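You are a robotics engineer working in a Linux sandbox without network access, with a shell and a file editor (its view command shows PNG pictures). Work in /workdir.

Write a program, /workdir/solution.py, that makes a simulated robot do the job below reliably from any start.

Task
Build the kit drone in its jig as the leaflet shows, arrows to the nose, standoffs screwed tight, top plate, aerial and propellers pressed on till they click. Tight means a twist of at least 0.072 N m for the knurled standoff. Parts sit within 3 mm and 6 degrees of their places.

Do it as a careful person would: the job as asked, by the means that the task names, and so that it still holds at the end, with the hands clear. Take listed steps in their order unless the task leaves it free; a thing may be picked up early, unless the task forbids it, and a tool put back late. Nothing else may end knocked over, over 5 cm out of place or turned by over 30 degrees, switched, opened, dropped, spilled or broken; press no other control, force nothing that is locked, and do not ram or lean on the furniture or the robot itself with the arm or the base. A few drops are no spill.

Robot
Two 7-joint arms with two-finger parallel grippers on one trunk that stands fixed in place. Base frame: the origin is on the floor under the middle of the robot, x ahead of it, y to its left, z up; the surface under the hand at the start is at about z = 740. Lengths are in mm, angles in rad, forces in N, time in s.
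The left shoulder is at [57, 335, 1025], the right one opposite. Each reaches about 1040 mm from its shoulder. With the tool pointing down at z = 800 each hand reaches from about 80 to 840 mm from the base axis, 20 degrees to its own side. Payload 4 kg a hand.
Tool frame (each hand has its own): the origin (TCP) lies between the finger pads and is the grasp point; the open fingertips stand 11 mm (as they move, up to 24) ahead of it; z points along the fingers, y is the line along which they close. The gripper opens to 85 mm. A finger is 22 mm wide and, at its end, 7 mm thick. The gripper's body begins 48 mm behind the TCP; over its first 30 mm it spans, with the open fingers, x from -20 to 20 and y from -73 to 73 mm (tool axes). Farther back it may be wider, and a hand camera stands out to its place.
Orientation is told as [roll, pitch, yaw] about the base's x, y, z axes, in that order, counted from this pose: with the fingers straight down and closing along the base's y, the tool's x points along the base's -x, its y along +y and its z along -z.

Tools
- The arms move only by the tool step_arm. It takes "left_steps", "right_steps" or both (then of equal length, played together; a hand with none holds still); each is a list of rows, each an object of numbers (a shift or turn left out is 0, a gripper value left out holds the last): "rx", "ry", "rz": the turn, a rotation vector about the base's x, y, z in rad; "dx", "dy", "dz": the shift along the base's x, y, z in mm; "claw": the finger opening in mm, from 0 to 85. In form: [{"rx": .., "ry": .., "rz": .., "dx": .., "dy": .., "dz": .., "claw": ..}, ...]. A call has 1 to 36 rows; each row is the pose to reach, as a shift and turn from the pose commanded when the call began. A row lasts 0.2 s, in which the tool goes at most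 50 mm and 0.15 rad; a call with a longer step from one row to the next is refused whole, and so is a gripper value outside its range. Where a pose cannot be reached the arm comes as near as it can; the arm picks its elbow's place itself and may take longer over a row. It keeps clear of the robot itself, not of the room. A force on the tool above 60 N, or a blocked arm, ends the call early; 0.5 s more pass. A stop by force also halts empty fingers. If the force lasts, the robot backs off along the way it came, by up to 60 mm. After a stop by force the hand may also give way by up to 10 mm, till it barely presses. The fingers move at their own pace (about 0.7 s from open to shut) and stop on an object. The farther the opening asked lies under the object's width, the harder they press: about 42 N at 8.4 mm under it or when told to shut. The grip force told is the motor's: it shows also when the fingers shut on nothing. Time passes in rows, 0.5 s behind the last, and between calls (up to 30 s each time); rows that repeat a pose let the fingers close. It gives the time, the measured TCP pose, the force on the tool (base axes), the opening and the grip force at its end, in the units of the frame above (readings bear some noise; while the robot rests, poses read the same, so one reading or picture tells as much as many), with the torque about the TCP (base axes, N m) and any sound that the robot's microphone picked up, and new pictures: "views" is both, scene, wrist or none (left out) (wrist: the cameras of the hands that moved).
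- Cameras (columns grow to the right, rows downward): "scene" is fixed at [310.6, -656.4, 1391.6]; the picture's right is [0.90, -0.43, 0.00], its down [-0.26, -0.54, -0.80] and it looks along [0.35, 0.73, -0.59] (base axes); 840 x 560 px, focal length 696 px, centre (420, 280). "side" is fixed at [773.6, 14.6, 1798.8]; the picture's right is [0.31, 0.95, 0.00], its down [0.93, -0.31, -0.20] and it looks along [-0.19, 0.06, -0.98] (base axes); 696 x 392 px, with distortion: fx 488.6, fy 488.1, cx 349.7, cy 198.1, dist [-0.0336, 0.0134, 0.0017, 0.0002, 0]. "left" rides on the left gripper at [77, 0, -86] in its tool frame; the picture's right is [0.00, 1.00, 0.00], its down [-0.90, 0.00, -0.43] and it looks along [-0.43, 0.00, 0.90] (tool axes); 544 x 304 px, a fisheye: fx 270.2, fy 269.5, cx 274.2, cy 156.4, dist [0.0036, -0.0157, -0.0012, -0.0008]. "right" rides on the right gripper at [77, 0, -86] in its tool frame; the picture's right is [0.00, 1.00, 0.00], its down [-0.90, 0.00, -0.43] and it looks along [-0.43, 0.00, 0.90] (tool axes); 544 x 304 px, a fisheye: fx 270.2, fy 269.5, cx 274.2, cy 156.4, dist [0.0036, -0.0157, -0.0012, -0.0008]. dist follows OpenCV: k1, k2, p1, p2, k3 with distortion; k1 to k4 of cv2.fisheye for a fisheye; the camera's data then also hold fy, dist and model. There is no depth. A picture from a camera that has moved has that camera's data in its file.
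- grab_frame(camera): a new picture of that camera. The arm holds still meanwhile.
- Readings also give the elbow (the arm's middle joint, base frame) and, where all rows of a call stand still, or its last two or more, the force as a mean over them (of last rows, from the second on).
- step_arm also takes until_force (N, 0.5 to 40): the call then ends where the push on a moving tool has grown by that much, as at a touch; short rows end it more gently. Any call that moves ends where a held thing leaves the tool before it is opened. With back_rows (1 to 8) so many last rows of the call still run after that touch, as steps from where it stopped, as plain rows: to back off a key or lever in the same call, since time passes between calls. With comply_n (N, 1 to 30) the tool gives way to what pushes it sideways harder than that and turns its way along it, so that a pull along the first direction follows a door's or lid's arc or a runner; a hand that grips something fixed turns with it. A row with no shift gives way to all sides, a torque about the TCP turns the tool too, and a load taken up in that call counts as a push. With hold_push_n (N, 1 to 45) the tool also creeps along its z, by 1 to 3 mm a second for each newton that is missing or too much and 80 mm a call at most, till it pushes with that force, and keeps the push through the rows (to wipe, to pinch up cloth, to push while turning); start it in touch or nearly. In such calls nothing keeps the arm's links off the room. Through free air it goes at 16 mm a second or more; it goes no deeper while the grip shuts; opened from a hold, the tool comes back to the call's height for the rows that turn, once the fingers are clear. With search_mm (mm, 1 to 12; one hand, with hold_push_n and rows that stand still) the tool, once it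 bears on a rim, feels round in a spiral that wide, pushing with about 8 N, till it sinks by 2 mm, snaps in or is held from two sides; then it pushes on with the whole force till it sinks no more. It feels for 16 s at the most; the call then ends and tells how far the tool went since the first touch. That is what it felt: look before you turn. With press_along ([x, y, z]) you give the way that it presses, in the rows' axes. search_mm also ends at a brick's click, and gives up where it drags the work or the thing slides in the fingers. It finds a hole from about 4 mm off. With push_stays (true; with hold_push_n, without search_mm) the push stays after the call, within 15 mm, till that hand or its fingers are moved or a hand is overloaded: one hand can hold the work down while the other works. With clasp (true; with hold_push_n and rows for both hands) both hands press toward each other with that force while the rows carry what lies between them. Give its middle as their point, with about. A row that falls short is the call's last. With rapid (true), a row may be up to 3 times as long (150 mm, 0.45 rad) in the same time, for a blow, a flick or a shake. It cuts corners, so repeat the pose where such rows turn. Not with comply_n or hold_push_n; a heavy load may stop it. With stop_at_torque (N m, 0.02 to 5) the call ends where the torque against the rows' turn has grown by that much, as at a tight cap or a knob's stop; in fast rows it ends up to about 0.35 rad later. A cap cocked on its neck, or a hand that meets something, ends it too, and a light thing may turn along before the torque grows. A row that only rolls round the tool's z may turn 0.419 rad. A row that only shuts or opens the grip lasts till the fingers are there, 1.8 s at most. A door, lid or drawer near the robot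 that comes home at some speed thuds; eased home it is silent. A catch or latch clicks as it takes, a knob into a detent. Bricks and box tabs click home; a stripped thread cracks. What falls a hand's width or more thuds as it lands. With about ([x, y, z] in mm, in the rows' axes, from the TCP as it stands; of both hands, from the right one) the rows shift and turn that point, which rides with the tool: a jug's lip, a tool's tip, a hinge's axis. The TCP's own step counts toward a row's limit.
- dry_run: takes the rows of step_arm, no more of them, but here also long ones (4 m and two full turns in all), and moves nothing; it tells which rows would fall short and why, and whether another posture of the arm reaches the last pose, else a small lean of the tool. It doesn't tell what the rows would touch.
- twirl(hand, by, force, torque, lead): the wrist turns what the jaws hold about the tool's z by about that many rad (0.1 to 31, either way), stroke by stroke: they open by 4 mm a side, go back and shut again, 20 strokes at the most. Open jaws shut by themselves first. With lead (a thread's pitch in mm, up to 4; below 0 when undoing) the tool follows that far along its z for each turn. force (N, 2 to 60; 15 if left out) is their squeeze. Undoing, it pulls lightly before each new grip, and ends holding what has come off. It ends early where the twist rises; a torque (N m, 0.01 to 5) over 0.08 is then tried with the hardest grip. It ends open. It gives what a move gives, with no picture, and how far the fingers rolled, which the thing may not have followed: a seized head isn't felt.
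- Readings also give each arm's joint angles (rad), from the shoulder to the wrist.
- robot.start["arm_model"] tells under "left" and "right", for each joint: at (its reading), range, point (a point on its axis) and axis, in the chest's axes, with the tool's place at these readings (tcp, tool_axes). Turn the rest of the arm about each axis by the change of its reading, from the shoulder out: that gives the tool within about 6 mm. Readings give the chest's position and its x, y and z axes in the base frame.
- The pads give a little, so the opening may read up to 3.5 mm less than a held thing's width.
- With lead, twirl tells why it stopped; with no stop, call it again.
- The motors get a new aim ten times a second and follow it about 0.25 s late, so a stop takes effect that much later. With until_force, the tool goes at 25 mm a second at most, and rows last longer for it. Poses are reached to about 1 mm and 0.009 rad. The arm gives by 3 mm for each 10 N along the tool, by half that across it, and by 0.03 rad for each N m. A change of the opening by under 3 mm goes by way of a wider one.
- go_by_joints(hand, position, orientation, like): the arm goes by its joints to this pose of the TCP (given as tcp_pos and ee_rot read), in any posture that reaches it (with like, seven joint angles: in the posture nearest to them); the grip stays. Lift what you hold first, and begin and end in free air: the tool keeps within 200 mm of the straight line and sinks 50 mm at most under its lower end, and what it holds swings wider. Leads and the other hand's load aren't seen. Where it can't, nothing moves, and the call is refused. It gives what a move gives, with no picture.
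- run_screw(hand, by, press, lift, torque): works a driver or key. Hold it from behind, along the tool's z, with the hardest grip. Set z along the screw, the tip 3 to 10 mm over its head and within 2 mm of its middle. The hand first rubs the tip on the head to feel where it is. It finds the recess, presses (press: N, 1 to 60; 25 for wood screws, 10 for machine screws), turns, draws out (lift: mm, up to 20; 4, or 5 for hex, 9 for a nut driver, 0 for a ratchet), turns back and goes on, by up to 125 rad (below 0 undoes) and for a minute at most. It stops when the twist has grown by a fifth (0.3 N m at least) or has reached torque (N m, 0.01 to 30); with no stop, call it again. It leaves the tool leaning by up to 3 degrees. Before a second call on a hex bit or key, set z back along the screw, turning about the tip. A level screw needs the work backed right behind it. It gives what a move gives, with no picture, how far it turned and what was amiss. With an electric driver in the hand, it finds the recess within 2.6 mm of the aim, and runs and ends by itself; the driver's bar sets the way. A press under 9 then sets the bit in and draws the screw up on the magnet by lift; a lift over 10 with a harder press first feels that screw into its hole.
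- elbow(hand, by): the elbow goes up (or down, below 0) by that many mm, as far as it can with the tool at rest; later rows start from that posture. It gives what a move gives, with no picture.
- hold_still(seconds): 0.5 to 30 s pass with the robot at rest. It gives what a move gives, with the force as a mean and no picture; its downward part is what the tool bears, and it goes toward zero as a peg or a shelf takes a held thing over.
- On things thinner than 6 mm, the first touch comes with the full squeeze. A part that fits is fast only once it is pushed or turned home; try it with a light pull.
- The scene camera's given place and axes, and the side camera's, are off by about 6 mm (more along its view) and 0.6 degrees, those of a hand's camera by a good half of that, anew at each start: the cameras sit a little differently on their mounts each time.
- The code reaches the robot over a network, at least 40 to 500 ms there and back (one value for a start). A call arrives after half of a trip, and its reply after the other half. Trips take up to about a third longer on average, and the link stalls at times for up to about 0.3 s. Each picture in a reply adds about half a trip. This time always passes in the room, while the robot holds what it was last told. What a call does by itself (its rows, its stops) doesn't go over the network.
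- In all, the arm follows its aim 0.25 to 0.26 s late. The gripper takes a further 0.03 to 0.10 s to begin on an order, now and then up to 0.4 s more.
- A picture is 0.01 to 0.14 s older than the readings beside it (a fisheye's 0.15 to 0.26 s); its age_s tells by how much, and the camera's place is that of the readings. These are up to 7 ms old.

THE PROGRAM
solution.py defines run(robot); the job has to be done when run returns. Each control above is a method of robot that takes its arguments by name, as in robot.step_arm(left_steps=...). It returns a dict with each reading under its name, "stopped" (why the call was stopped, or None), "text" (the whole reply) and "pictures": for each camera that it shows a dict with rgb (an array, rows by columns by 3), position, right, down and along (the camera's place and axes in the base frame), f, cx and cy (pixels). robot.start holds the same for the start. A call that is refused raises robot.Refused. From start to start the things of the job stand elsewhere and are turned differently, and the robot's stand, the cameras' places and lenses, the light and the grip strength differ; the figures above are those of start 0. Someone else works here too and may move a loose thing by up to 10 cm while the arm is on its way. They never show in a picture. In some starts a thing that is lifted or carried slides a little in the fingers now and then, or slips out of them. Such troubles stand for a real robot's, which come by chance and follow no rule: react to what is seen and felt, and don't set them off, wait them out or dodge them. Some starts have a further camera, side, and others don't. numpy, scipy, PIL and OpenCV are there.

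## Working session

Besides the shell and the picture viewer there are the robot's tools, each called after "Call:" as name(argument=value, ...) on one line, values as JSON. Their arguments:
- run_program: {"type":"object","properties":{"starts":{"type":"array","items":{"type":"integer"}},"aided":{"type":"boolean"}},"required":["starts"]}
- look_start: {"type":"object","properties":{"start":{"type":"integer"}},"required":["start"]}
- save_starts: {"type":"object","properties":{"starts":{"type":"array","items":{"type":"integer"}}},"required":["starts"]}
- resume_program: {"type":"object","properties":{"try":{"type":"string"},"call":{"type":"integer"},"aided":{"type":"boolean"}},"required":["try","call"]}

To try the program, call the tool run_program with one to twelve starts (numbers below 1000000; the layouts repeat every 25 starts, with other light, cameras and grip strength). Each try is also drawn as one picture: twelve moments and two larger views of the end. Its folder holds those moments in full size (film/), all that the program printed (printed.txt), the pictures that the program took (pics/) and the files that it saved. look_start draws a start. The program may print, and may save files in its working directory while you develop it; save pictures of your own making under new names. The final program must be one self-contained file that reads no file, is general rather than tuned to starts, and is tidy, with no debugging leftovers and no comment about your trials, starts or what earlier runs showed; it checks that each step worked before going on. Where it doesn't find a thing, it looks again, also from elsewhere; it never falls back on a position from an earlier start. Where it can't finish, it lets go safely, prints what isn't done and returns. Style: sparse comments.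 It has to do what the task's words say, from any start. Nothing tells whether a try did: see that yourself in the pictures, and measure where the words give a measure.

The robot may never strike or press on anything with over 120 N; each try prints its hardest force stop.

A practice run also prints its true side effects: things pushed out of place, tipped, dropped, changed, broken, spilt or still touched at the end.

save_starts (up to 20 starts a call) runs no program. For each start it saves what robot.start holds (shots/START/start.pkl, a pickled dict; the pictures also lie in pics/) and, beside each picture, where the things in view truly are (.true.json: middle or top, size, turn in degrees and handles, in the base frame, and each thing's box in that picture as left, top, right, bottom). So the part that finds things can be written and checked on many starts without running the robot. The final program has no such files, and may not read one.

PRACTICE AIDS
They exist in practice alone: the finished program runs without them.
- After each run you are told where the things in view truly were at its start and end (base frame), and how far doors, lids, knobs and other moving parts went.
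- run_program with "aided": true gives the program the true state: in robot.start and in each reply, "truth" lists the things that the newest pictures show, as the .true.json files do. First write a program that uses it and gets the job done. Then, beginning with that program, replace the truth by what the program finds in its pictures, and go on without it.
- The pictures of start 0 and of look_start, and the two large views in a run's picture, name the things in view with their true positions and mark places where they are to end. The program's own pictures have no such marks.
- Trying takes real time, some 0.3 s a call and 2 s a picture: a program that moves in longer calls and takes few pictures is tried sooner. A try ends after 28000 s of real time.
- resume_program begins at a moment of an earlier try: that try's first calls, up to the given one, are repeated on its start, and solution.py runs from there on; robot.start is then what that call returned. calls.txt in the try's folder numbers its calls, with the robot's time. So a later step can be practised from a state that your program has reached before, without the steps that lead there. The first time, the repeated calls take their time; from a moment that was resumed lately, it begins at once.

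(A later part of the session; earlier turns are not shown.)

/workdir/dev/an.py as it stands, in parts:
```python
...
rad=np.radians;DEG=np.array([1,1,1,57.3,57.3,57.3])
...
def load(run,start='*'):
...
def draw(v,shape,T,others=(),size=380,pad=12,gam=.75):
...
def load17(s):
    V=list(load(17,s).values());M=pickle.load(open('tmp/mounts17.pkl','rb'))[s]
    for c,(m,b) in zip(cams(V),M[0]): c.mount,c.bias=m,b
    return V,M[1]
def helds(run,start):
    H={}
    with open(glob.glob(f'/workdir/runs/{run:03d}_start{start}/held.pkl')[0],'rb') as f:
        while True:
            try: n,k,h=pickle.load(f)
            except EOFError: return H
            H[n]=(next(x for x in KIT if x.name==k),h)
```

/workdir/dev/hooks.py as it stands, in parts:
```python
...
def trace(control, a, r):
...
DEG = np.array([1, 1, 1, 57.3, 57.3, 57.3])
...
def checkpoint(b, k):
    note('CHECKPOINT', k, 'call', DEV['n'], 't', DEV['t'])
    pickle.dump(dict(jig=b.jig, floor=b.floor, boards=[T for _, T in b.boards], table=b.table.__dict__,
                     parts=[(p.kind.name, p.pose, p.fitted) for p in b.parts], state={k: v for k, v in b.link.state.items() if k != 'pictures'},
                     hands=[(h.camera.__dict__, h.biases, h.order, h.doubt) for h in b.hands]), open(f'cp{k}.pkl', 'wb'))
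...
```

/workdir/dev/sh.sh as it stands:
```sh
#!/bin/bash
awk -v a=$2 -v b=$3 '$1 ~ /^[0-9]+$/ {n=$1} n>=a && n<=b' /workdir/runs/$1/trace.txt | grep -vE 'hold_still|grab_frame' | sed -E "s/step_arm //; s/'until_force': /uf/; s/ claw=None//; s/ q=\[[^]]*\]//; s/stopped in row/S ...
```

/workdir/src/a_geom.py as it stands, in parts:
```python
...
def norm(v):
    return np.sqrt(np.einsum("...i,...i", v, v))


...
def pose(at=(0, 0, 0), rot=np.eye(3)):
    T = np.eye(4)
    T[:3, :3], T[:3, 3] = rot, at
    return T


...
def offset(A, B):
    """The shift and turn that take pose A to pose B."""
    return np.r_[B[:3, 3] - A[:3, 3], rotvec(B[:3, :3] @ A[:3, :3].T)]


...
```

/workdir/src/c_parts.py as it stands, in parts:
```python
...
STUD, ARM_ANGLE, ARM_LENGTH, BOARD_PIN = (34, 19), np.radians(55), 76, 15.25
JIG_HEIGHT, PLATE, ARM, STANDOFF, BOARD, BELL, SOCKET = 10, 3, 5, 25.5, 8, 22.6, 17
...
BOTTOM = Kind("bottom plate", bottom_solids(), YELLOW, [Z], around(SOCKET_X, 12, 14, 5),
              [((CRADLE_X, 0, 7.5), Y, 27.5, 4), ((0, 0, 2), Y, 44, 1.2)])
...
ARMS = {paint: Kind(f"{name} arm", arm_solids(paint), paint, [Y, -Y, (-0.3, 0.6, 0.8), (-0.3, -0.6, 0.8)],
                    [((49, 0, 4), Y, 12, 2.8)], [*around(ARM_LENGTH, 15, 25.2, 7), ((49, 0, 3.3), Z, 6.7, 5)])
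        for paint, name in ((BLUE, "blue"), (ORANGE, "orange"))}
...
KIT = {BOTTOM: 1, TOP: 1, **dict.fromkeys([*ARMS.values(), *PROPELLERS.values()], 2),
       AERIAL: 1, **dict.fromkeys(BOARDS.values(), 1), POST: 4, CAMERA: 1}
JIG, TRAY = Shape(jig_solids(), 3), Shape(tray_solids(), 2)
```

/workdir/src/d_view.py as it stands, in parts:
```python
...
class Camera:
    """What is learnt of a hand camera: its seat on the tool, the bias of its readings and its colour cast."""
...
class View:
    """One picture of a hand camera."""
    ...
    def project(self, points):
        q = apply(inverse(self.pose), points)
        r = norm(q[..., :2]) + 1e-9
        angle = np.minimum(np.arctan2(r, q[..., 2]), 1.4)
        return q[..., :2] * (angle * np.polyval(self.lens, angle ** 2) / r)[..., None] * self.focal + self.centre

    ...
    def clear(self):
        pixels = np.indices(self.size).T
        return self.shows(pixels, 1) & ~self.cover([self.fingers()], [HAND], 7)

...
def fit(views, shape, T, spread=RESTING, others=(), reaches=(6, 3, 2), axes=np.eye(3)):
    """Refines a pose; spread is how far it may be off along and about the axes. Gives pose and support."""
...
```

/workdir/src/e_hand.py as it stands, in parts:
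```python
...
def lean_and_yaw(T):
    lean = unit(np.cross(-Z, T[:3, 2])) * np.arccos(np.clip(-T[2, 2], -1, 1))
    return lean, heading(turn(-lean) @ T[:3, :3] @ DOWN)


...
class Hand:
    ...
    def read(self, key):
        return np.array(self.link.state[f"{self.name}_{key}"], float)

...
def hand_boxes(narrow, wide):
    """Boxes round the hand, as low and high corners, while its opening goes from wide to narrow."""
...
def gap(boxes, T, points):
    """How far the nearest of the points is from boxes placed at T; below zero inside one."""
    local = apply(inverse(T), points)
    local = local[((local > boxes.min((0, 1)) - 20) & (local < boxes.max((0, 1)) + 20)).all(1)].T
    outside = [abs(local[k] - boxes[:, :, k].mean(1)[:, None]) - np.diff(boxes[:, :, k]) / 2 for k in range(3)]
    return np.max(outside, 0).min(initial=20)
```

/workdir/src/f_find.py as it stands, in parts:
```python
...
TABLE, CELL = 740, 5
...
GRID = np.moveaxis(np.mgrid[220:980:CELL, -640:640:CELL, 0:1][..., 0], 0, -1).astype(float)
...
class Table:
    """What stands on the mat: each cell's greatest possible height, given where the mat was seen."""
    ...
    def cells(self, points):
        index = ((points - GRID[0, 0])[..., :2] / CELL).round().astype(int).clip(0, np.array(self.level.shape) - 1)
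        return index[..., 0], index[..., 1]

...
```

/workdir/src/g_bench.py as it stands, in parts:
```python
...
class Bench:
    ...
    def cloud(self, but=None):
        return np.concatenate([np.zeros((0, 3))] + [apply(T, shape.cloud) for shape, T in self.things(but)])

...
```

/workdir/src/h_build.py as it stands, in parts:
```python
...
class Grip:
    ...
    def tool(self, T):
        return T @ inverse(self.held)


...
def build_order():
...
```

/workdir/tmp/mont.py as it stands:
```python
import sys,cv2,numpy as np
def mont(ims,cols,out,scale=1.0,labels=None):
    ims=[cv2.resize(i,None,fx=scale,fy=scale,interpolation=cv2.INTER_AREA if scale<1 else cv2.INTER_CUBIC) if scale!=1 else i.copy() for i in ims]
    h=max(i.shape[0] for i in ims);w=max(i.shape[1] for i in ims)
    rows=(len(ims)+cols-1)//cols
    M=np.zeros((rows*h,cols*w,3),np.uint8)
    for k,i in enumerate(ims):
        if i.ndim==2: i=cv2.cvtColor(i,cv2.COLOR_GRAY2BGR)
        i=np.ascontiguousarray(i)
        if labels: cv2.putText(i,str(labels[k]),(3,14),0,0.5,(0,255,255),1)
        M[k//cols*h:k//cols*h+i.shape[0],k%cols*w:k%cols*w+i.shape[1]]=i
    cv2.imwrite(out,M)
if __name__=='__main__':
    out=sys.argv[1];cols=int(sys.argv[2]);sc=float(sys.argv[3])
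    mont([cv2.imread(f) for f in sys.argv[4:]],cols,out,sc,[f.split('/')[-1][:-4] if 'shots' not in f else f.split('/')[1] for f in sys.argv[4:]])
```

View /workdir/tmp/a.png

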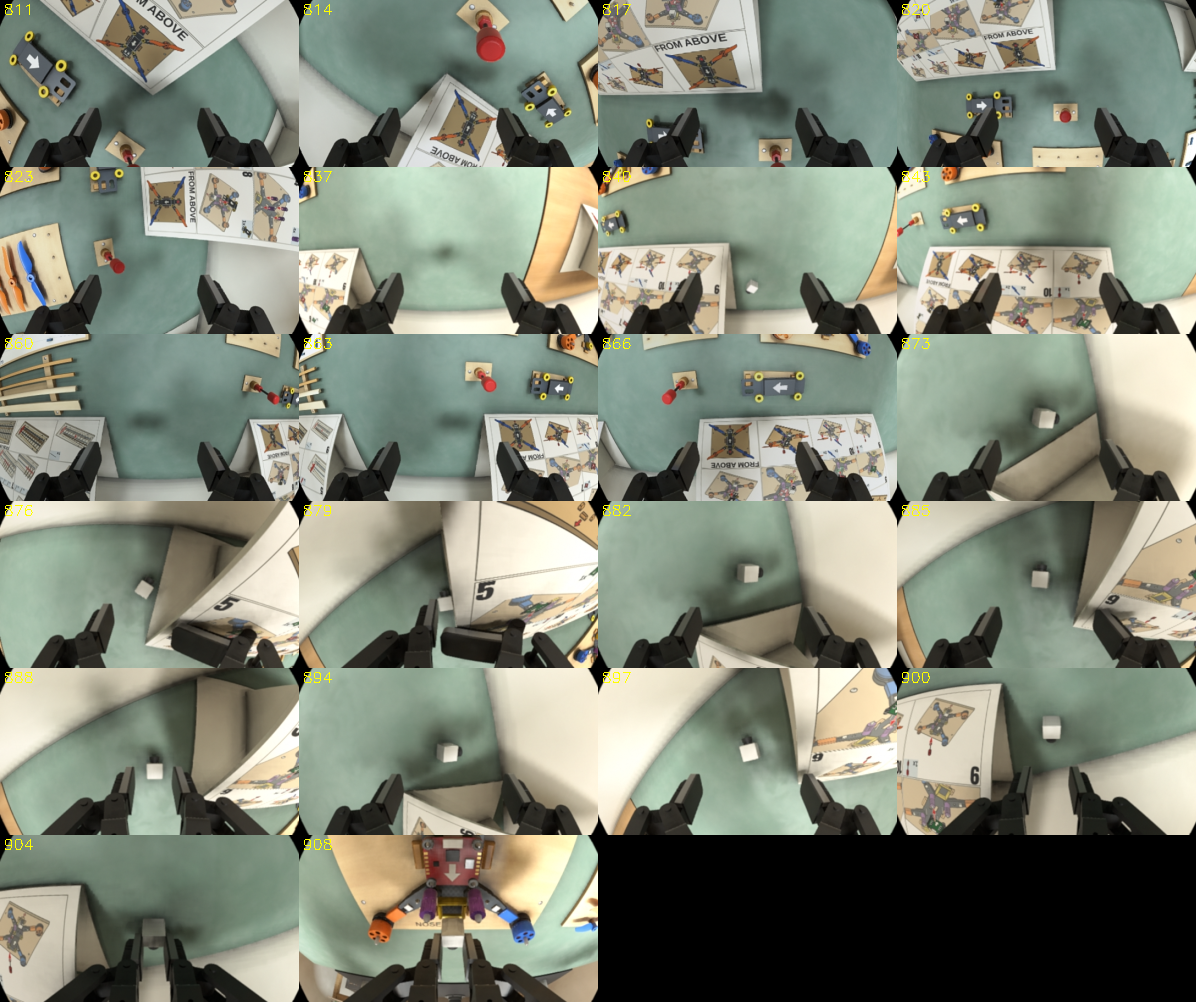

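View /workdir/tmp/b.png

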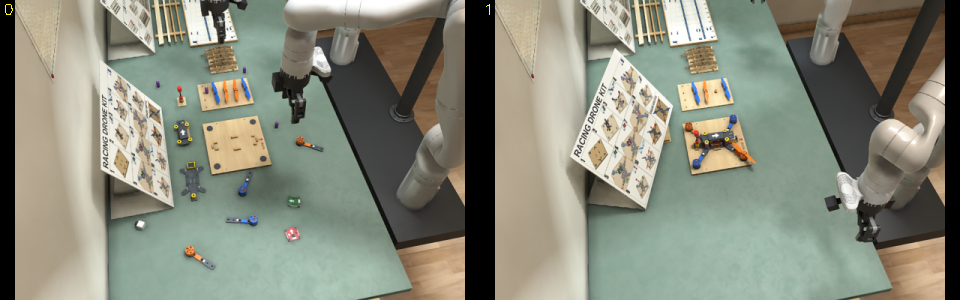

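```bash
cd /workdir; cat > tmp/v.py <<'E'
exec(open('/workdir/dev/an.py').read())
V=load(21,114)
d=pickle.load(open('runs/021_start114/cp11.pkl','rb'))
t=Table.__new__(Table);t.__dict__.update(d['table']);R=t.cloud()
for n in (840,843,873,876,879,882,885,888):
    v=V[n];print(n,v.tool[:3,3],lean_and_yaw(v.tool),gap(hand_boxes(v.opening,v.opening),v.tool,R))
ims=[]
for s in (114,102,106,108,111,112):
    d=pickle.load(open(f'runs/021_start{s}/cp0.pkl','rb'))
    L=d['table']['level'];im=cv2.applyColorMap((L*19).astype(np.uint8),cv2.COLORMAP_JET);im[L==0]=0;im[d['table']['boards']]=60
    im=cv2.resize(im,None,fx=2,fy=2,interpolation=cv2.INTER_NEAREST)
    for n,T,f in d['parts']:
        c=((T[:2,3]-GRID[0,0,:2])/CELL*2).astype(int);cv2.circle(im,(int(c[1]),int(c[0])),4,(255,255,255) if n!='camera' else (255,0,255),-1)
    ims.append(im[::-1,::-1].copy())
mont(ims,2,'tmp/a.png',1,(114,102,106,108,111,112))
E
python3 tmp/v.py; dev/sh.sh 021_start114 869 890 170
```

```text
840 [753.6  262.05 902.31] (array([-0.01, -0.1 ,  0.  ]), np.float64(-0.0024244310392221116)) 18.930467407864057
843 [736.54 112.34 905.96] (array([-0.05, -0.15,  0.  ]), np.float64(-0.0008814859688782525)) 20.0
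873 [866.58 262.68 809.57] (array([-0.04, -0.55,  0.  ]), np.float64(-1.86102216686451)) -7.870043113849647
876 [872.08 261.5  849.06] (array([-0.07, -0.43,  0.  ]), np.float64(-3.0801062462910567)) -8.811745769905201
879 [888.32 275.33 851.27] (array([-0.27, -0.39,  0.  ]), np.float64(2.5825642116476812)) -1.7077661048664368
882 [857.79 265.31 816.79] (array([-0.04, -0.55,  0.  ]), np.float64(-1.8584664749643989)) -5.360661580014948
885 [861.47 269.65 822.29] (array([-0.03, -0.39,  0.  ]), np.float64(2.8036139652826453)) -8.331618015952131
888 [891.79 281.4  824.06] (array([-0.18, -0.41,  0.  ]), np.float64(2.7282075555544583)) -4.892867810210191
# stock top plate 0.81 [732.53 -53.87 751.8 ] yaw=-87.2 tilt=0.0
# stock blue propeller 0.83 [ 476.75 -219.11 755.85] yaw=89.6 tilt=0.0
# stock blue propeller 0.76 [ 590.62 -219.2 756.1 ] yaw=89.7 tilt=0.0
# stock orange propeller 0.55 [ 516.38 -222.26 743.9 ] yaw=91.3 tilt=0.0
# stock orange propeller 0.53 [ 556.1 -222.57 742.87] yaw=91.0 tilt=0.0
# stock aerial 0.82 [ 720.96 -213.98 747.56] yaw=0.6 tilt=0.0
# stock camera 0.52 [901.06 264.72 735.11] yaw=-29.4 tilt=0.0
# plan camera left 2.95 0.54 w=19
870 right n=10 d=[-259.07 -321.67 55.22] p=[305.3,-470.8,957.5] r=[0.0,0.009,-0.871] F=[-0.6,0.6,-0.3] M=[0.01,0.0,0.01] o=85.2 g=0.1 
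871 left n=26 d=[ 565.13 -205.89 -149.34] claw=85.0 p=[866.4,261.2,809.5] r=[0.539,0.11,-1.829] F=[-0.2,-0.7,0.1] M=[0.0,-0.01,0.0] o=84.9 g=0.1 
874 left n=20 d=[7.11 3.31 8.6 ] claw=85.0 p=[872.0,260.7,849.0] r=[0.103,0.428,-3.056] F=[-22.2,-2.5,31.4] M=[-0.73,-0.46,-0.56] o=78.8 g=0.0 
# spot camera True 0.81 [896.08 265.2 740. ] yaw=-31.5 tilt=0.0 [-4.98 0.48 4.89]
# plan camera left 2.27 0.54 w=19
877 left n=8 d=[19.03 2.12 8.53] claw=33.0 p=[888.3,274.4,851.4] r=[0.023,0.475,2.59] F=[-24.1,6.0,24.0] M=[-1.02,0.22,-0.56] o=41.7 g=10.1 
# hover camera 0.15 [-2.01 -2.91 0. 0. 0. 15.78]
# SETBACK the camera has moved
# plan camera left 2.25 0.54 w=19
880 left n=22 d=[-34.7 -0.97 -9.25] claw=85.0 p=[859.0,265.2,819.9] r=[0.545,0.108,-1.826] F=[0.1,-0.4,1.2] M=[-0.03,0.08,0.0] o=85.3 g=0.2 
883 left n=20 d=[ 9.48 -0.37 3.04] claw=85.0 p=[861.4,269.6,822.5] r=[-0.103,0.37,2.789] F=[-12.1,1.9,5.3] M=[-0.18,0.09,-0.48] o=86.1 g=0.9 
# spot camera True 0.80 [898.94 276. 740. ] yaw=-23.4 tilt=0.0 [ 2.84 10.84 0.12]
# plan camera left 1.84 0.54 w=19
886 left n=8 d=[26.67 12.13 3.77] claw=33.0 p=[891.6,280.3,824.1] r=[-0.005,0.45,2.73] F=[-0.4,-0.3,0.3] M=[0.03,-0.01,0.01] o=33.2 g=0.0 
# hover camera 0.69 [-0.04 0.17 -0. -0. 0. 0.94]
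889 left n=10 {uf4} d=[ 3.43 -3.24 -47.51] p=[893.3,279.1,797.6] r=[-0.005,0.45,2.73] F=[-0.2,-0.7,1.1] M=[-0.04,0.01,0.01] o=33.2 g=0.0 ST 7 : force
# SETBACK a finger met something beside the camera
890 left n=2 d=[0. 0. 0.] claw=39.2 p=[893.7,279.0,798.4] r=[-0.003,0.45,2.73] F=[0.6,1.6,0.5] M=[-0.05,0.0,0.01] o=39.6 g=0.0 
```

View /workdir/tmp/a.png

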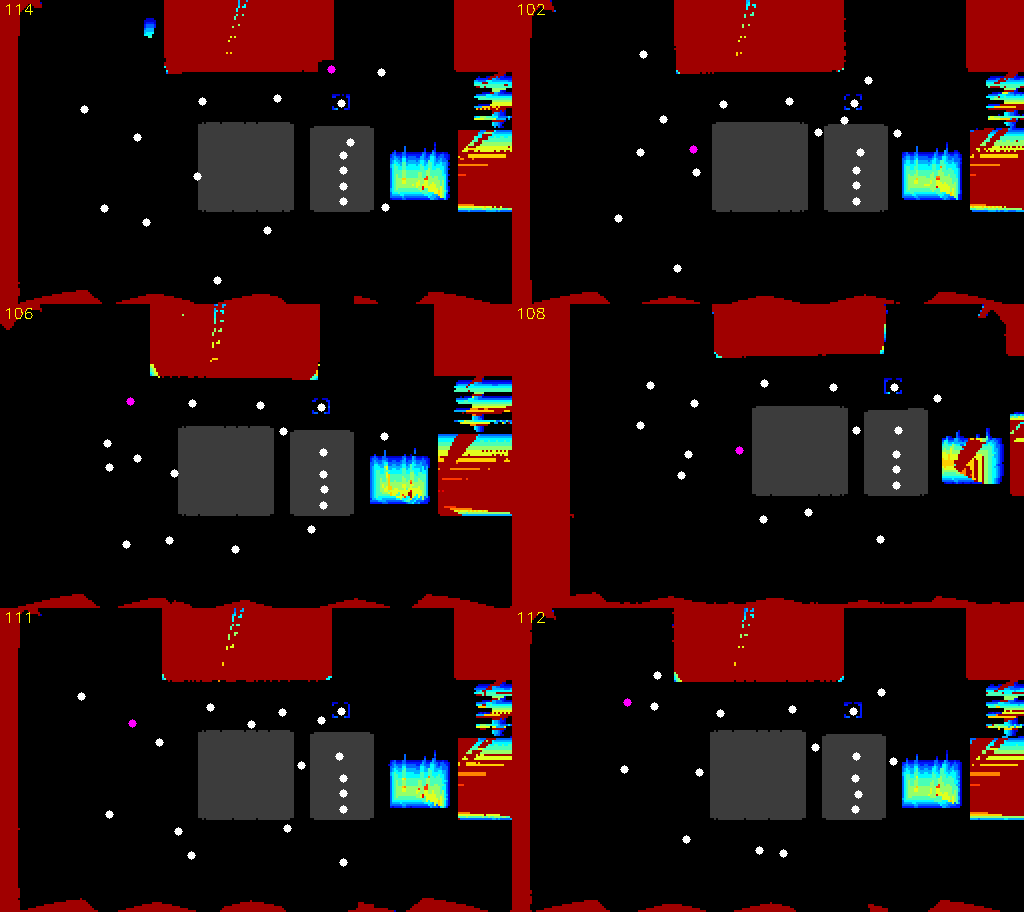

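```bash
cd /workdir; grep -ho "heard: [^|]*" runs/021_start*/trace.txt | sed -E 's/[0-9.]+//g' | sort | uniq -c; grep -h '^# peck \(top\|aerial\|.* propeller\)' runs/021_start{102,106,108,111,112,113,118}/trace.txt | sed -E 's/# peck //; s/(orange|blue) //' | sort | awk '{$1=$1};1' | sed -E 's/\] \[[^]]*\] ([^[]*)$/] \1/' | cut -c1-70 | paste - - | column -t -s$'\t'; grep -h "^# inspect \(top\|aerial\|.* propeller\)" runs/021_start{102,106,108,111,112,113,118}/trace.txt | sed -E 's/# inspect //; s/(orange|blue) //' | awk '{$1=$1};1'| sort | paste - - | column -t -s$'\t'; grep -h "^# spot" runs/021_start*/trace.txt | grep True | sed -E 's/.*True ([0-9.]+).*/\1/' | sort | uniq -c | awk '{printf "%s:%s ",$2,$1}'
```

```text
     17 heard: snap
     26 heard: snap 
0.05:5 0.07:1 0.10:1 0.18:1 0.43:1 0.46:1 0.48:2 0.56:1 0.57:1 0.58:2 0.59:2 0.60:3 0.61:5 0.62:2 0.63:6 0.64:11 0.65:4 0.67:2 0.68:2 0.69:4 0.70:3 0.71:3 0.72:3 0.73:12 0.74:11 0.75:15 0.76:8 0.77:15 0.78:20 0.79:7 0.80:10 0.81:12 0.82:8 0.83:7 0.84:7 0.85:3 0.86:8 0.87:6 0.88:3 0.89:1 bash: column: command not found
bash: column: command not found
```

```bash
cd /workdir; grep -E '^# (inhand|SETBACK|inspect|peck)|left the tool' runs/021_start106/trace.txt | sed -E "s/step_arm //; s/'until_force': /uf/; s/ claw=None//; s/ q=\[[^]]*\]//; s/ r=\[[^]]*\]//; s/  +/ /g" | cut -c1-210 | awk '/peck/{n++; if(n>2) next} !/peck/{n=0} {print}' | grep -v "inspect \(.* arm\|standoff\)"
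```

```text
# inhand bottom plate 0.60 [-0.74 0.07 0.01 -0.09 0.11 -0.52] 110
# inhand bottom plate 0.62 [-0.66 0.13 0.04 -0.18 0.12 -0.5 ] 115
# peck bottom plate [0 0] [-0.5 0.19 0.33] [1.5 0.2 3. ] None
# inspect bottom plate 0.78 [ 0.24 -0.12 -0.19 0.01 0.03 0.23]
# inhand blue arm 0.64 [-0.01 0.17 -0.01 -0.03 -0.15 -0.13] 139
# inhand blue arm 0.70 [-0.02 0.15 -0.01 -0. -0.1 -0.22] 143
# peck blue arm [0 0] [ 0.77 -0.23 0.03] [-2.4 0.6 6.2] None
# inhand orange arm 0.54 [ 0.2 0.58 -0.03 0.02 0.37 -0.29] 167
# inhand orange arm 0.64 [ 0.36 0.41 -0.03 0.02 0.5 -0.11] 171
# peck orange arm [0 0] [-0.18 -0.57 0. ] [-1.2 0.7 5.9] None
# inhand orange arm 0.67 [ 0.42 0.23 -0.02 0.05 0.26 0.09] 195
# inhand orange arm 0.61 [ 0.74 0.3 -0.03 0. 0.48 0.03] 199
# peck orange arm [0 0] [-0.06 -0.38 0.07] [-0.9 -0.6 4.7] None
# inhand blue arm 0.61 [ 0.17 0.21 -0. 0.17 -0.25 -0.04] 223
# inhand blue arm 0.68 [ 0.2 0.25 -0.01 0.11 -0.25 -0.05] 227
# peck blue arm [0 0] [ 0.44 0.07 -0.06] [-1.9 0.9 4.9] None
# inhand standoff 0.61 [-0.29 0.61 0. -0.07 0.49 1.49] 251
# inhand standoff 0.50 [-0.73 0.46 0. -0.16 -0.71 -1.78] 255
# peck standoff [0 0] [-0.2 -0.28 4.77] [ 0.1 -0.2 0.7] None
# inhand standoff 0.45 [-0.08 0.53 0. -0.13 0.45 -4.25] 305
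# inhand standoff 0.29 [-0.13 0.03 0. -0. -0.2 -0.18] 309
# peck standoff [0 0] [ 0.24 -0.26 4.77] [0.4 0.8 0.9] None
# inhand standoff 0.56 [-0.57 0.42 -0. -0.13 -0.13 -4.24] 359
# inhand standoff 0.47 [-0.75 0.36 0. -0.07 -0.21 1.09] 363
# peck standoff [0 0] [ 0.09 -0.56 4.66] [ 0.3 -0.2 1. ] None
# inhand standoff 0.57 [-0.11 0.37 0. -0. -0.35 7.07] 413
415 t=994.7 right n=18 {} d=[-54.12 409.84 15.9 ] p=[633.7, -212.4, 851.9] F=[-0.7, 4.1, 1.3] M=[-0.43, -0.09, 0.0] o=2.5 g=0.0 stopped in row 7 (right hand): the held thing left the tool; the commanded pose is
# SETBACK the right hand was stopped: stopped in row 7 (right hand): the held thing left the tool; the commanded pose is now the measured one
# SETBACK the standoff was not where it had been
# SETBACK the fingers did not close well on the standoff
443 t=1046.1 right n=4 {} d=[ 0. 0. 40.] p=[673.8, -301.2, 784.1] F=[0.3, -0.1, 2.4] M=[0.03, 0.03, 0.01] o=5.8 g=0.0 stopped in row 3 (right hand): the held thing left the tool; the commanded pose is now the m
# inhand standoff 0.61 [-0.47 -0.03 -0. 0. 1.83 0.15] 456
# SETBACK the standoff has moved
# inhand standoff 0.52 [ 0.55 -0.16 0. 0.15 0.22 -5.4 ] 486
# inhand standoff 0.52 [-0. 0.61 0. -0.1 0.49 -3.43] 505
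# inhand standoff 0.45 [-0.28 0.33 0. -0.06 -0.51 0.48] 509
# peck standoff [0 0] [-0.1 -0.24 4.89] [-0.1 -0.1 0.3] None
# inhand motor board 0.68 [ 0.24 0.29 -0. 0.06 -0.05 -0.11] 561
# inhand motor board 0.16 [-0.97 -1.22 0. -0. -1.14 2. ] 565
566 t=1348.2 left n=3 {uf10} d=[ 0.18 -0.06 -8.22] p=[560.8, 70.7, 807.4] F=[0.0, 0.3, -0.4] M=[0.01, 0.01, 0.0] o=29.4 g=0.0 stopped in row 1 (left hand): the held thing left the tool; the commanded pose is no
# SETBACK the motor board slipped out of the fingers
# inhand motor board 0.60 [ 0.2 0.32 0. -0.03 -0.16 -0.02] 582
# inhand motor board 0.64 [-0.01 0.26 -0. -0.01 -0.57 0.19] 600
# inhand motor board 0.60 [-0.03 0.26 -0. -0.02 -0.47 0.03] 604
# peck motor board [0 0] [ 0.42 -0.34 -0.13] [-1.1 0. 2.9] None
# inspect motor board 0.62 [ 0.45 -0.28 -0.11 0. -0.01 -0.16]
# inhand flight controller 0.62 [ 0. 0.33 0.01 -0.06 -0.17 0.23] 628
630 t=1458.8 left n=21 {} d=[ 181.34 -252.4 18.79] p=[382.8, 317.5, 839.5] F=[-0.3, -1.9, -0.3] M=[0.12, 0.01, -0.02] o=29.1 g=0.0 stopped in row 4 (left hand): the held thing left the tool; the commanded pose 
# SETBACK the left hand was stopped: stopped in row 4 (left hand): the held thing left the tool; the commanded pose is now the measured one
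# inhand flight controller 0.66 [-0.03 0.24 0.01 0.05 -0.35 -0.13] 645
# inhand flight controller 0.69 [ 0.02 0.26 0. -0.04 -0.12 -0.23] 649
# peck flight controller [0 0] [ 0.73 -0.37 -0.19] [-0.8 1.6 4.7] None
# inspect flight controller 0.65 [ 0.51 -0.91 -0.52 -0.01 0.01 -0.25]
# inhand camera 0.63 [ 0.15 0.42 0.01 -0.02 -0.24 -1.22] 673
# inhand camera 0.61 [-0.35 0.7 -0. 0.03 -0.49 -0.68] 678
# peck camera [0 0] [-0.07 -0.21 0.18] [-1.4 0.2 0.5] None
# inspect camera 0.52 [-0.12 -0.02 -0.08 -0. -0. -0.26]
# inhand top plate 0.66 [-0.08 0.18 -0.02 0.44 0.66 -0.04] 701
# inhand top plate 0.70 [-0.1 0.21 -0.02 0.47 0.66 -0.04] 706
# peck top plate [0 0] [ 0.63 -0.06 0.21] [-1.7 1.3 6.4] snap
# inspect top plate 0.77 [-0.2 -0.06 0.2 0. 0.03 0.14]
# inhand aerial 0.59 [ 0.38 -0.37 0. 0.05 0.46 -1.98] 731
# inhand aerial 0.54 [-0.12 -0.19 0. 0.05 -0.07 -1.41] 735
# peck aerial [0 0] [-0.2 -0.58 4.56] [ 0.5 0. -0.8] None
# inspect aerial 0.68 [-0.53 -0.85 -1.32 0.02 -0.02 0. ]
# inhand orange propeller 0.71 [ 0.17 -0.09 -0. 0.01 0.12 -0.43] 772
# inhand orange propeller 0.22 [ 0.08 0.21 -0. -0.03 3.5 1.52] 776
# peck orange propeller [0 0] [ 0.7 0.58 -0.13] [-0.6 -1.2 0.1] snap
# inspect orange propeller 0.64 [ 0.42 0.56 0.27 0. -0. 7.3 ]
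# inhand orange propeller 0.70 [-0.1 -0.13 -0.01 0.13 -0.18 -0.19] 807
# inhand orange propeller 0.64 [-0.24 -0.11 -0. 0.06 0.11 -0.26] 811
# peck orange propeller [0 0] [-0.13 0.11 0.2 ] [0. 0.6 0.9] snap
# inspect orange propeller 0.60 [ 0.05 0.05 -0.05 0.01 -0.01 0.16]
# inhand blue propeller 0.81 [ 0.4 -0.04 -0. -0.1 0.24 0.24] 840
# inhand blue propeller 0.74 [ 0.37 0.01 0. -0.03 0.02 0.3 ] 844
# peck blue propeller [0 0] [0.06 0.2 1.04] [-0.6 -0.1 0.6] snap
# inspect blue propeller 0.61 [ 0.08 0.11 -0.1 -0.03 0.01 -0.26]
# inhand blue propeller 0.40 [ 0.53 2.31 -0.01 0.14 18.83 2.77] 875
# inhand blue propeller 0.75 [ 0.07 0.28 0. 0.01 0.16 -0.12] 900
# inhand blue propeller 0.75 [ 0.21 0.27 0.01 0.05 0.11 -0.1 ] 904
# peck blue propeller [0 0] [-0.11 -0.21 0.78] [0.2 0.1 0.4] snap
# inspect blue propeller 0.69 [-0.1 -0.21 0.56 0.02 -0.02 -0.31]
```

```bash
cd /workdir; python3 - <<'E'
import re,glob,collections,numpy as np
P=collections.defaultdict(list);I=collections.defaultdict(list)
for s in (102,106,108,111,112,113,118):
    for l in open(f'runs/021_start{s}/trace.txt'):
        m=re.match(r'# peck (?:orange |blue )?(top plate|aerial|propeller) \[.*?\] \[(.*?)\].*\] (\w+)',l)
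        if m: P[m[1]].append(m[2].split()[2]+m[3][0])
        m=re.match(r'# inspect (?:orange |blue )?(.*?) (\d\.\d+) \[(.*?)\]',l)
        if m: I[m[1]].append([float(m[2])]+list(map(float,m[3].split())))
for k,v in P.items(): print(k,*v)
np.set_printoptions(suppress=True,precision=2,linewidth=170)
for k,v in I.items(): v=np.array(v);print(k,len(v),'min',v.min(0),'max',v.max(0))
E
cat > tmp/v.py <<'E'
exec(open('/workdir/dev/an.py').read())
V=load(21,106);H=helds(21,106)
ns=(305,309,561,565,772,776,875,900)
mont([draw(V[n],H[n][0].shape,V[n].tool@H[n][1],size=290,pad=25) for n in ns],4,'tmp/a.png',1,ns)
E
python3 tmp/v.py;  dev/sh.sh 021_start106 439 444 170
```

```text
top plate 0.51s 0.21s 0.22s -0.17s 0.19s 0.26s 0.2s
aerial 5.29N 4.56N 5.29N 4.65N 8.37N 4.77N 4.27N 4.06N
propeller 0.41s 0.05s 0.68s 0.83s -0.13s 0.2s 1.04s 0.78s 0.7s 1.s 0.41s 10.44N 0.64s 0.3s 0.62s -0.26s 0.38s 0.41s 0.7s 0.12s 0.72s 0.28s 0.65s 0.67s 0.59s 0.35s 0.42s
bottom plate 7 min [ 0.71 -0.32 -0.45 -0.43 -0.05 -0.02 -0.16] max [0.8  0.62 0.41 0.11 0.03 0.08 0.37]
arm 28 min [ 0.68 -1.23 -0.9  -0.58 -0.04 -0.04 -0.62] max [0.83 1.14 1.58 0.71 0.03 0.03 0.54]
standoff 29 min [ 0.59 -0.68 -0.25 -0.27 -0.01 -0.01  0.  ] max [0.76 0.82 0.45 1.24 0.01 0.01 0.  ]
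motor board 7 min [ 0.56  0.17 -0.49 -0.19 -0.01 -0.01 -0.22] max [ 0.62  0.73  0.9   0.27 -0.   -0.    0.45]
flight controller 7 min [ 0.55 -0.01 -0.91 -0.53 -0.02 -0.01 -0.25] max [0.75 0.78 0.26 0.36 0.01 0.01 0.59]
camera 7 min [ 0.46 -0.37 -0.56 -0.89 -0.   -0.01 -0.33] max [ 0.53  0.54 -0.02 -0.08 -0.   -0.    1.08]
top plate 7 min [ 0.7  -0.62 -0.44  0.2  -0.01 -0.01 -0.3 ] max [0.8  0.4  0.5  0.57 0.01 0.03 0.14]
aerial 7 min [ 0.68 -1.58 -0.92 -1.52 -0.02 -0.05  0.  ] max [ 0.73 -0.26  0.59 -0.47  0.04  0.02  0.  ]
propeller 26 min [ 0.6  -0.52 -1.25 -0.13 -0.03 -0.02 -0.43] max [0.7  1.01 1.1  1.09 0.03 0.01 7.3 ]
# hover standoff 0.66 [-0.2 -0.49 0. 0. -0. -0.18]
440 right n=10 {uf4} d=[ -0.03 -0.05 -49.44] p=[673.7,-301.6,771.8] r=[0.406,-0.279,-2.894] F=[-0.9,-0.2,-0.3] M=[-0.03,0.01,0.01] o=16.0 g=0.1 
441 right n=2 d=[0. 0. 0.] claw=3.0 p=[674.0,-300.8,774.7] r=[0.412,-0.269,-2.895] F=[0.3,1.6,2.7] M=[0.0,-0.05,0.04] o=0.2 g=1.7 
# SETBACK the fingers did not close well on the standoff
442 right n=2 d=[0. 0. 0.] claw=6.2 p=[673.5,-301.1,771.7] r=[0.407,-0.276,-2.89] F=[-0.3,-0.3,2.2] M=[0.0,-0.02,0.0] o=9.9 g=8.2 
443 right n=4 d=[ 0. 0. 40.] p=[673.8,-301.2,784.1] r=[0.405,-0.272,-2.89] F=[0.3,-0.1,2.4] M=[0.03,0.03,0.01] o=5.8 g=0.0 ST 3 : the held thing left the tool; the comman
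444 right n=10 d=[ -0.43 -11.4 41.03] claw=85.0 p=[673.8,-312.3,825.2] r=[0.0,0.004,2.928] F=[-0.7,-0.4,0.5] M=[0.03,-0.04,0.04] o=85.2 g=0.0 
```

View /workdir/tmp/a.png

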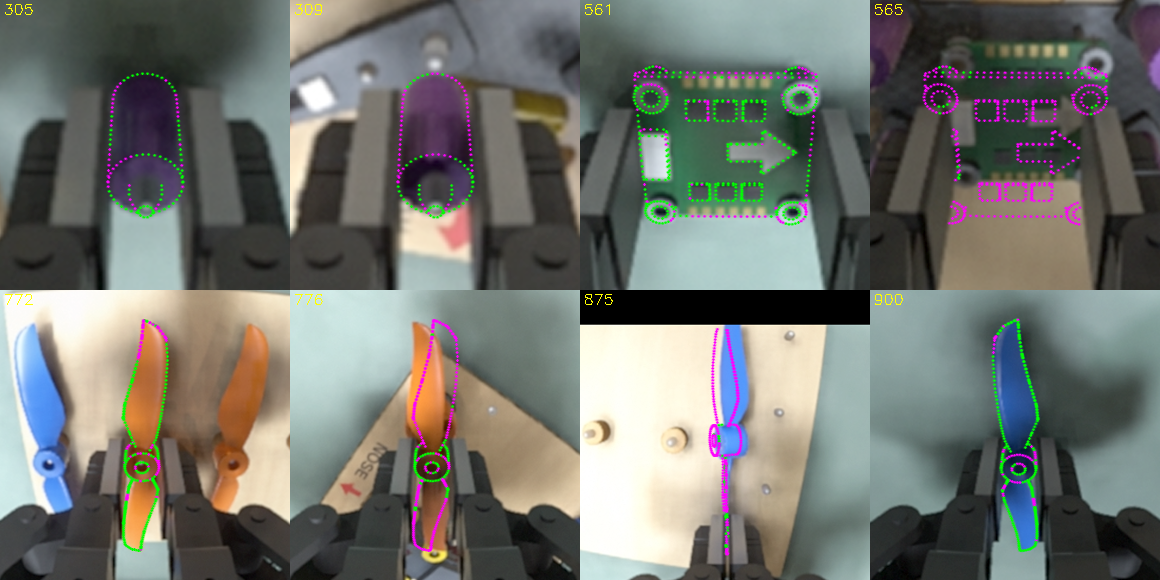

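```bash
cd /workdir; cat > tmp/v.py <<'E'
exec(open('/workdir/dev/an.py').read())
def rect(v,j,x0,ang,ys,ss):
    S,Yy=np.meshgrid(ss,ys,indexing='ij')
    P=np.stack([j[0]+x0+S*np.cos(ang),j[1]+Yy,740+S*np.sin(ang)],-1)
    px=v.project(P);ok=v.clear[v.cells(P)]
    return cv2.remap(v.rgb[...,::-1],px.astype(np.float32),None,cv2.INTER_CUBIC),ok
V=load(21,114);j=pickle.load(open('runs/021_start114/cp0.pkl','rb'))['jig'][:3,3]
best=[]
for x0 in range(228,250,2):
  for a in range(50,76,2):
    R=[rect(V[n],j,x0,rad(a),np.arange(-200,0,2.),np.arange(10,150,2.)) for n in (820,823,866,817)]
    sc=0
    for (A,a1),(B,b1) in itertools.combinations(R,2):
        m=a1&b1
        if m.sum()>200: sc+=np.corrcoef(A[m].sum(1),B[m].sum(1))[0,1]
    best.append((round(sc,2),x0,a))
print(sorted(best)[-4:]);_,x0,a=max(best)
ims=[];L=[]
for run in(21,17):
  for f in sorted(glob.glob(f'runs/{run:03d}_start*')):
    s=int(f.split('start')[1])
    if s in L: continue
    if run==21: W=[v for v in load(21,s).values() if v.n<100];j=pickle.load(open(f+'/cp0.pkl','rb'))['jig'][:3,3]
    else: W,J=load17(s);j=J[:3,3]
    ys,ss=np.arange(-100,-212,-.6),np.arange(100,0,-.6)
    R=[rect(v,j,x0,rad(a),ys,ss)+(norm(v.eye-(j+[260,-155,40])),) for v in W]
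    ims.append(max(R,key=lambda r:r[1].mean()-r[2]/1000)[0]);L.append(s)
mont(ims,6,'tmp/a.png',1,L)
s=pickle.load(open('shots/14/start.pkl','rb'))
v=View(s['pictures']['left'],Camera(),85);w=View(s['pictures']['right'],Camera(),85);j=pickle.load(open('runs/021_start114/cp0.pkl','rb'))['jig'][:3,3]
p=s['pictures']['scene'];S,Yy=np.meshgrid(np.arange(380,-20,-1.),np.arange(250,-250,-1.),indexing='ij');P=np.stack([j[0]+x0+S*np.cos(rad(a)),j[1]+Yy,740+S*np.sin(rad(a))],-1)-p['position']
px=np.stack([P@p['right'],P@p['down']],-1)/(P@p['along'])[...,None]*p['f']+[p['cx'],p['cy']]
cv2.imwrite('tmp/b.png',cv2.remap(p['rgb'][...,::-1],px.astype(np.float32),None,cv2.INTER_CUBIC))
E
python3 tmp/v.py
```

```text
[(np.float64(5.38), 232, 58), (np.float64(5.4), 236, 60), (np.float64(5.45), 238, 62), (np.float64(5.58), 234, 60)]
```

View /workdir/tmp/a.png

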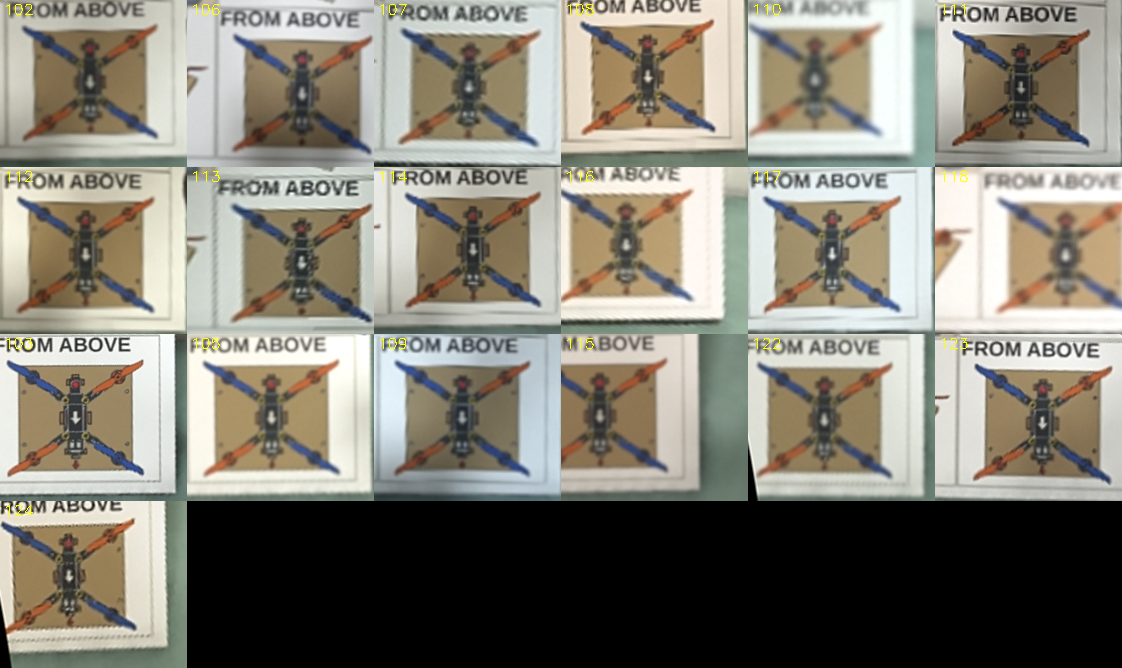

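View /workdir/tmp/b.png

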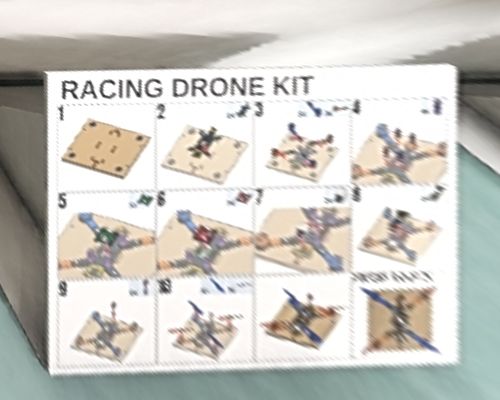

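```bash
cd /workdir; cat > tmp/h1.py <<'E'
exec(open('/workdir/dev/an.py').read())
import re
KN={k.name:k for k in KIT}
for s in map(int,sys.argv[1:]):
    V=load(21,s);H=helds(21,s);k=-1;seats=build_order();done=set();prev=None
    L=[l for l in open(f'runs/021_start{s}/trace.txt') if l[0]=='#']
    for l,l2 in zip(L,L[1:]):
        if 'CHECKPOINT' in l: k=int(l.split()[2]);mot=''
        if '# motor' in l: mot=l[7:].strip()
        if 'inhand' in l and 'peck' in l2 and k not in done:
            done.add(k);n=int(l.split()[-1]);v=V[n];d=pickle.load(open(f'runs/021_start{s}/cp{k}.pkl','rb'))
            goal=d['jig']@seats[k].place
            F=[(JIG,d['jig'])]+[(KN[a].shape,T) for a,T,f in d['parts'] if f]
            if k==0: g=F[0]
            elif k<14: g=[x for x in F if x[0] is BOTTOM.shape][0]
            else: g=min((x for x in F if x[0] in [a.shape for a in ARMS.values()]),key=lambda x:norm(x[1][:3,3]-goal[:3,3]))
            t=time.time();T,sup=fit([v],g[0],g[1],(2,2,.05,1e-3,1e-3,.03),[x for x in F if x is not g]+[(H[n][0].shape,v.tool@H[n][1])],(5,3,2))
            G=T@seats[k].place if k<14 else T@pose((ARM_LENGTH,0,BELL))
            ins=[x for x in L[L.index(l):] if 'inspect' in x][:1]
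            print(s,k,seats[k].kind.name[:12],f'{sup:.2f}',(offset(goal,G)*DEG)[[0,1,5]],'insp',*re.search(r'\[(.*)\]',ins[0])[1].split()[:2],mot[:14])
E
python3 tmp/h1.py 112 108 > tmp/o1 & python3 tmp/h1.py 114 111 > tmp/o2; wait; paste tmp/o1 tmp/o2
```

```text
112 0 bottom plate 0.84 [ 0.05  0.29 -0.  ] insp 0.39 0.41 	114 0 bottom plate 0.83 [ 0.35  0.17 -0.04] insp -0.47 -0.43 
112 1 blue arm 0.55 [ 0.59  0.17 -0.08] insp -0.1 1.17 	114 1 blue arm 0.47 [-0.5  -0.92 -0.13] insp 0.08 0.11 
112 2 orange arm 0.51 [-0.23  0.34  0.03] insp -0.36 -0.9 	114 2 orange arm 0.49 [ 0.1  -0.74  0.64] insp -0.96 -0.08 
112 3 orange arm 0.54 [0.2  0.38 1.04] insp 0.5 0.64 	114 3 orange arm 0.49 [-0.17  0.15  0.65] insp 0.84 0.85 
112 4 blue arm 0.54 [-0.26  0.17  0.26] insp -1.23 0.61 	114 4 blue arm 0.58 [ 0.48  0.84 -0.01] insp 0.99 -0.24 
112 5 standoff 0.53 [-0.74  0.3  -0.01] insp -0.4 -0.04 	114 5 standoff 0.57 [ 0.42  0.31 -0.53] insp -0.05 -0.2 
112 6 standoff 0.53 [-0.91 -0.21  0.31] insp -0.39 -0.25 	114 6 standoff 0.59 [-0.46 -0.1   0.21] insp -0.66 -0.2 
112 7 standoff 0.57 [-0.09  0.24  0.48] insp -0.26 0.23 	114 7 standoff 0.63 [-0.78  0.38  0.42] insp -0.51 0.23 
112 8 standoff 0.60 [-0.85  0.16  0.55] insp -0.58 0.11 	114 8 standoff 0.65 [-0.63  0.23  0.47] insp -0.61 0.4 
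112 9 motor board 0.55 [-0.12 -0.46  1.01] insp 0.43 0.31 	114 9 motor board 0.67 [-0.26 -0.12  0.45] insp 0.11 0.45 
112 10 flight contr 0.55 [-0.06 -0.02  0.22] insp -0.01 -0.4 	114 10 flight contr 0.65 [0.14 0.38 0.25] insp 0.18 0.68 
112 11 camera 0.54 [-1.02 -0.55  0.21] insp 0.54 -0.18 	114 11 camera 0.58 [-0.78  0.26 -0.18] insp 0.25 0.35 
112 12 top plate 0.61 [ 0.72 -0.46 -0.23] insp -0.62 -0.44 	114 12 top plate 0.55 [ 0.62 -0.09 -1.07] insp -0.55 0.64 
112 13 aerial 0.56 [-0.42 -0.71 -0.78] insp -0.69 -0.92 	114 13 aerial 0.71 [-0.55  0.3  -0.12] insp -0.55 0.08 
112 14 orange prope 0.55 [-1.7  -2.15  1.67] insp -0.02 0.23 [-1.65 -1.82  	114 14 orange prope 0.64 [-1.04 -0.45  1.16] insp -1.08 -1.46 [-0.77 -0.21  
112 15 orange prope 0.58 [ 1.   -0.55 -0.23] insp 0.45 -0.02 [ 0.83  0.1  -	111 0 bottom plate 0.83 [ 0.04  0.28 -0.02] insp -0.13 -0.38 
112 16 blue propell 0.59 [-0.65 -0.09 -0.73] insp -0.08 0.02 [-0.92 -0.27  	111 1 blue arm 0.67 [ 0.22 -0.32 -0.  ] insp -0.03 0.17 
112 17 blue propell 0.49 [-1.89  0.32  0.33] insp -0.14 0.05 [-1.59  0.42  	111 2 orange arm 0.68 [-0.01 -0.31 -0.05] insp -0.07 0.09 
108 0 bottom plate 0.81 [ 0.17  0.01 -0.09] insp 0.62 -0.11 	111 3 orange arm 0.68 [0.12 0.17 0.02] insp 0.3 0.34 
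108 1 blue arm 0.69 [ 0.48 -0.22  0.39] insp 0.7 -0.15 	111 4 blue arm 0.69 [-0.11 -0.29  0.  ] insp 0.86 -0.88 
108 2 orange arm 0.48 [ 0.97 -0.21 -1.1 ] insp 0.23 -0.56 	111 5 standoff 0.66 [ 0.38 -0.35 -0.05] insp -0.25 0.12 
108 3 orange arm 0.49 [ 0.33 -0.12  0.18] insp 0.72 1.02 	111 6 standoff 0.68 [-0.03 -0.14  0.34] insp -0.12 0.04 
108 4 blue arm 0.68 [0.53 0.56 0.24] insp 0.07 -0.54 	111 7 standoff 0.72 [-0.14  0.47  0.38] insp -0.3 0.07 
108 5 standoff 0.66 [-0.22 -0.49 -0.1 ] insp -0.17 -0.02 	111 8 standoff 0.70 [-0.35  0.09  0.42] insp -0.12 0.29 
108 6 standoff 0.59 [-0.71 -0.2   0.32] insp -0.2 -0.03 	111 9 motor board 0.70 [-0.06  0.02  0.41] insp 0.73 0.06 
108 7 standoff 0.68 [-0.14  0.03  0.37] insp -0.13 -0.05 	111 10 flight contr 0.73 [ 0.36 -0.02  0.38] insp 0.46 -0.55 
108 8 standoff 0.62 [-0.64  0.1   0.07] insp 0.42 0.22 	111 11 camera 0.60 [ 0.2 -0.3  0.2] insp -0.09 -0.4 
108 9 motor board 0.69 [ 0.37 -0.05  0.28] insp 0.17 -0.49 	111 12 top plate 0.68 [ 0.41 -0.05  0.27] insp 0.35 0.07 
108 10 flight contr 0.73 [-0.06 -0.55 -0.04] insp 0.44 -0.58 	111 13 aerial 0.72 [-0.05  0.3   0.39] insp -0.56 -0.37 
108 11 camera 0.57 [-0.51 -0.49  0.03] insp -0.37 -0.1 	111 14 orange prope 0.70 [ 0.28 -1.14 -0.31] insp 0.19 -0.06 [-0.13 -0.78  
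108 12 top plate 0.68 [-0.17 -0.13 -0.13] insp 0.16 -0.43 	111 15 orange prope 0.55 [0.28 0.39 0.58] insp -0.13 0.19 [ 0.52  0.39  
108 13 aerial 0.67 [-0.17 -0.55 -0.18] insp -1.58 -0.41 	111 16 blue propell 0.58 [ 0.58 -1.38  1.29] insp 0.04 0.18 [ 0.66 -0.96 -
108 14 orange prope 0.60 [-2.38 -1.74  2.34] insp 0.5 0.63 [-2.2  -1.92  	111 17 blue propell 0.66 [ 0.08 -0.68 -0.46] insp -0.11 0.22 [-0.46 -0.58 -
108 15 orange prope 0.67 [ 0.39 -0.18  0.35] insp 0.35 0.55 [ 0.59 -0.21 -	
108 16 blue propell 0.54 [ 0.23 -0.33  1.09] insp -0.01 -0.26 [ 0.53 -0.26  	
108 17 blue propell 0.67 [-2.25  0.45  1.65] insp -0.23 0.7 [-2.1   0.45 -	
```

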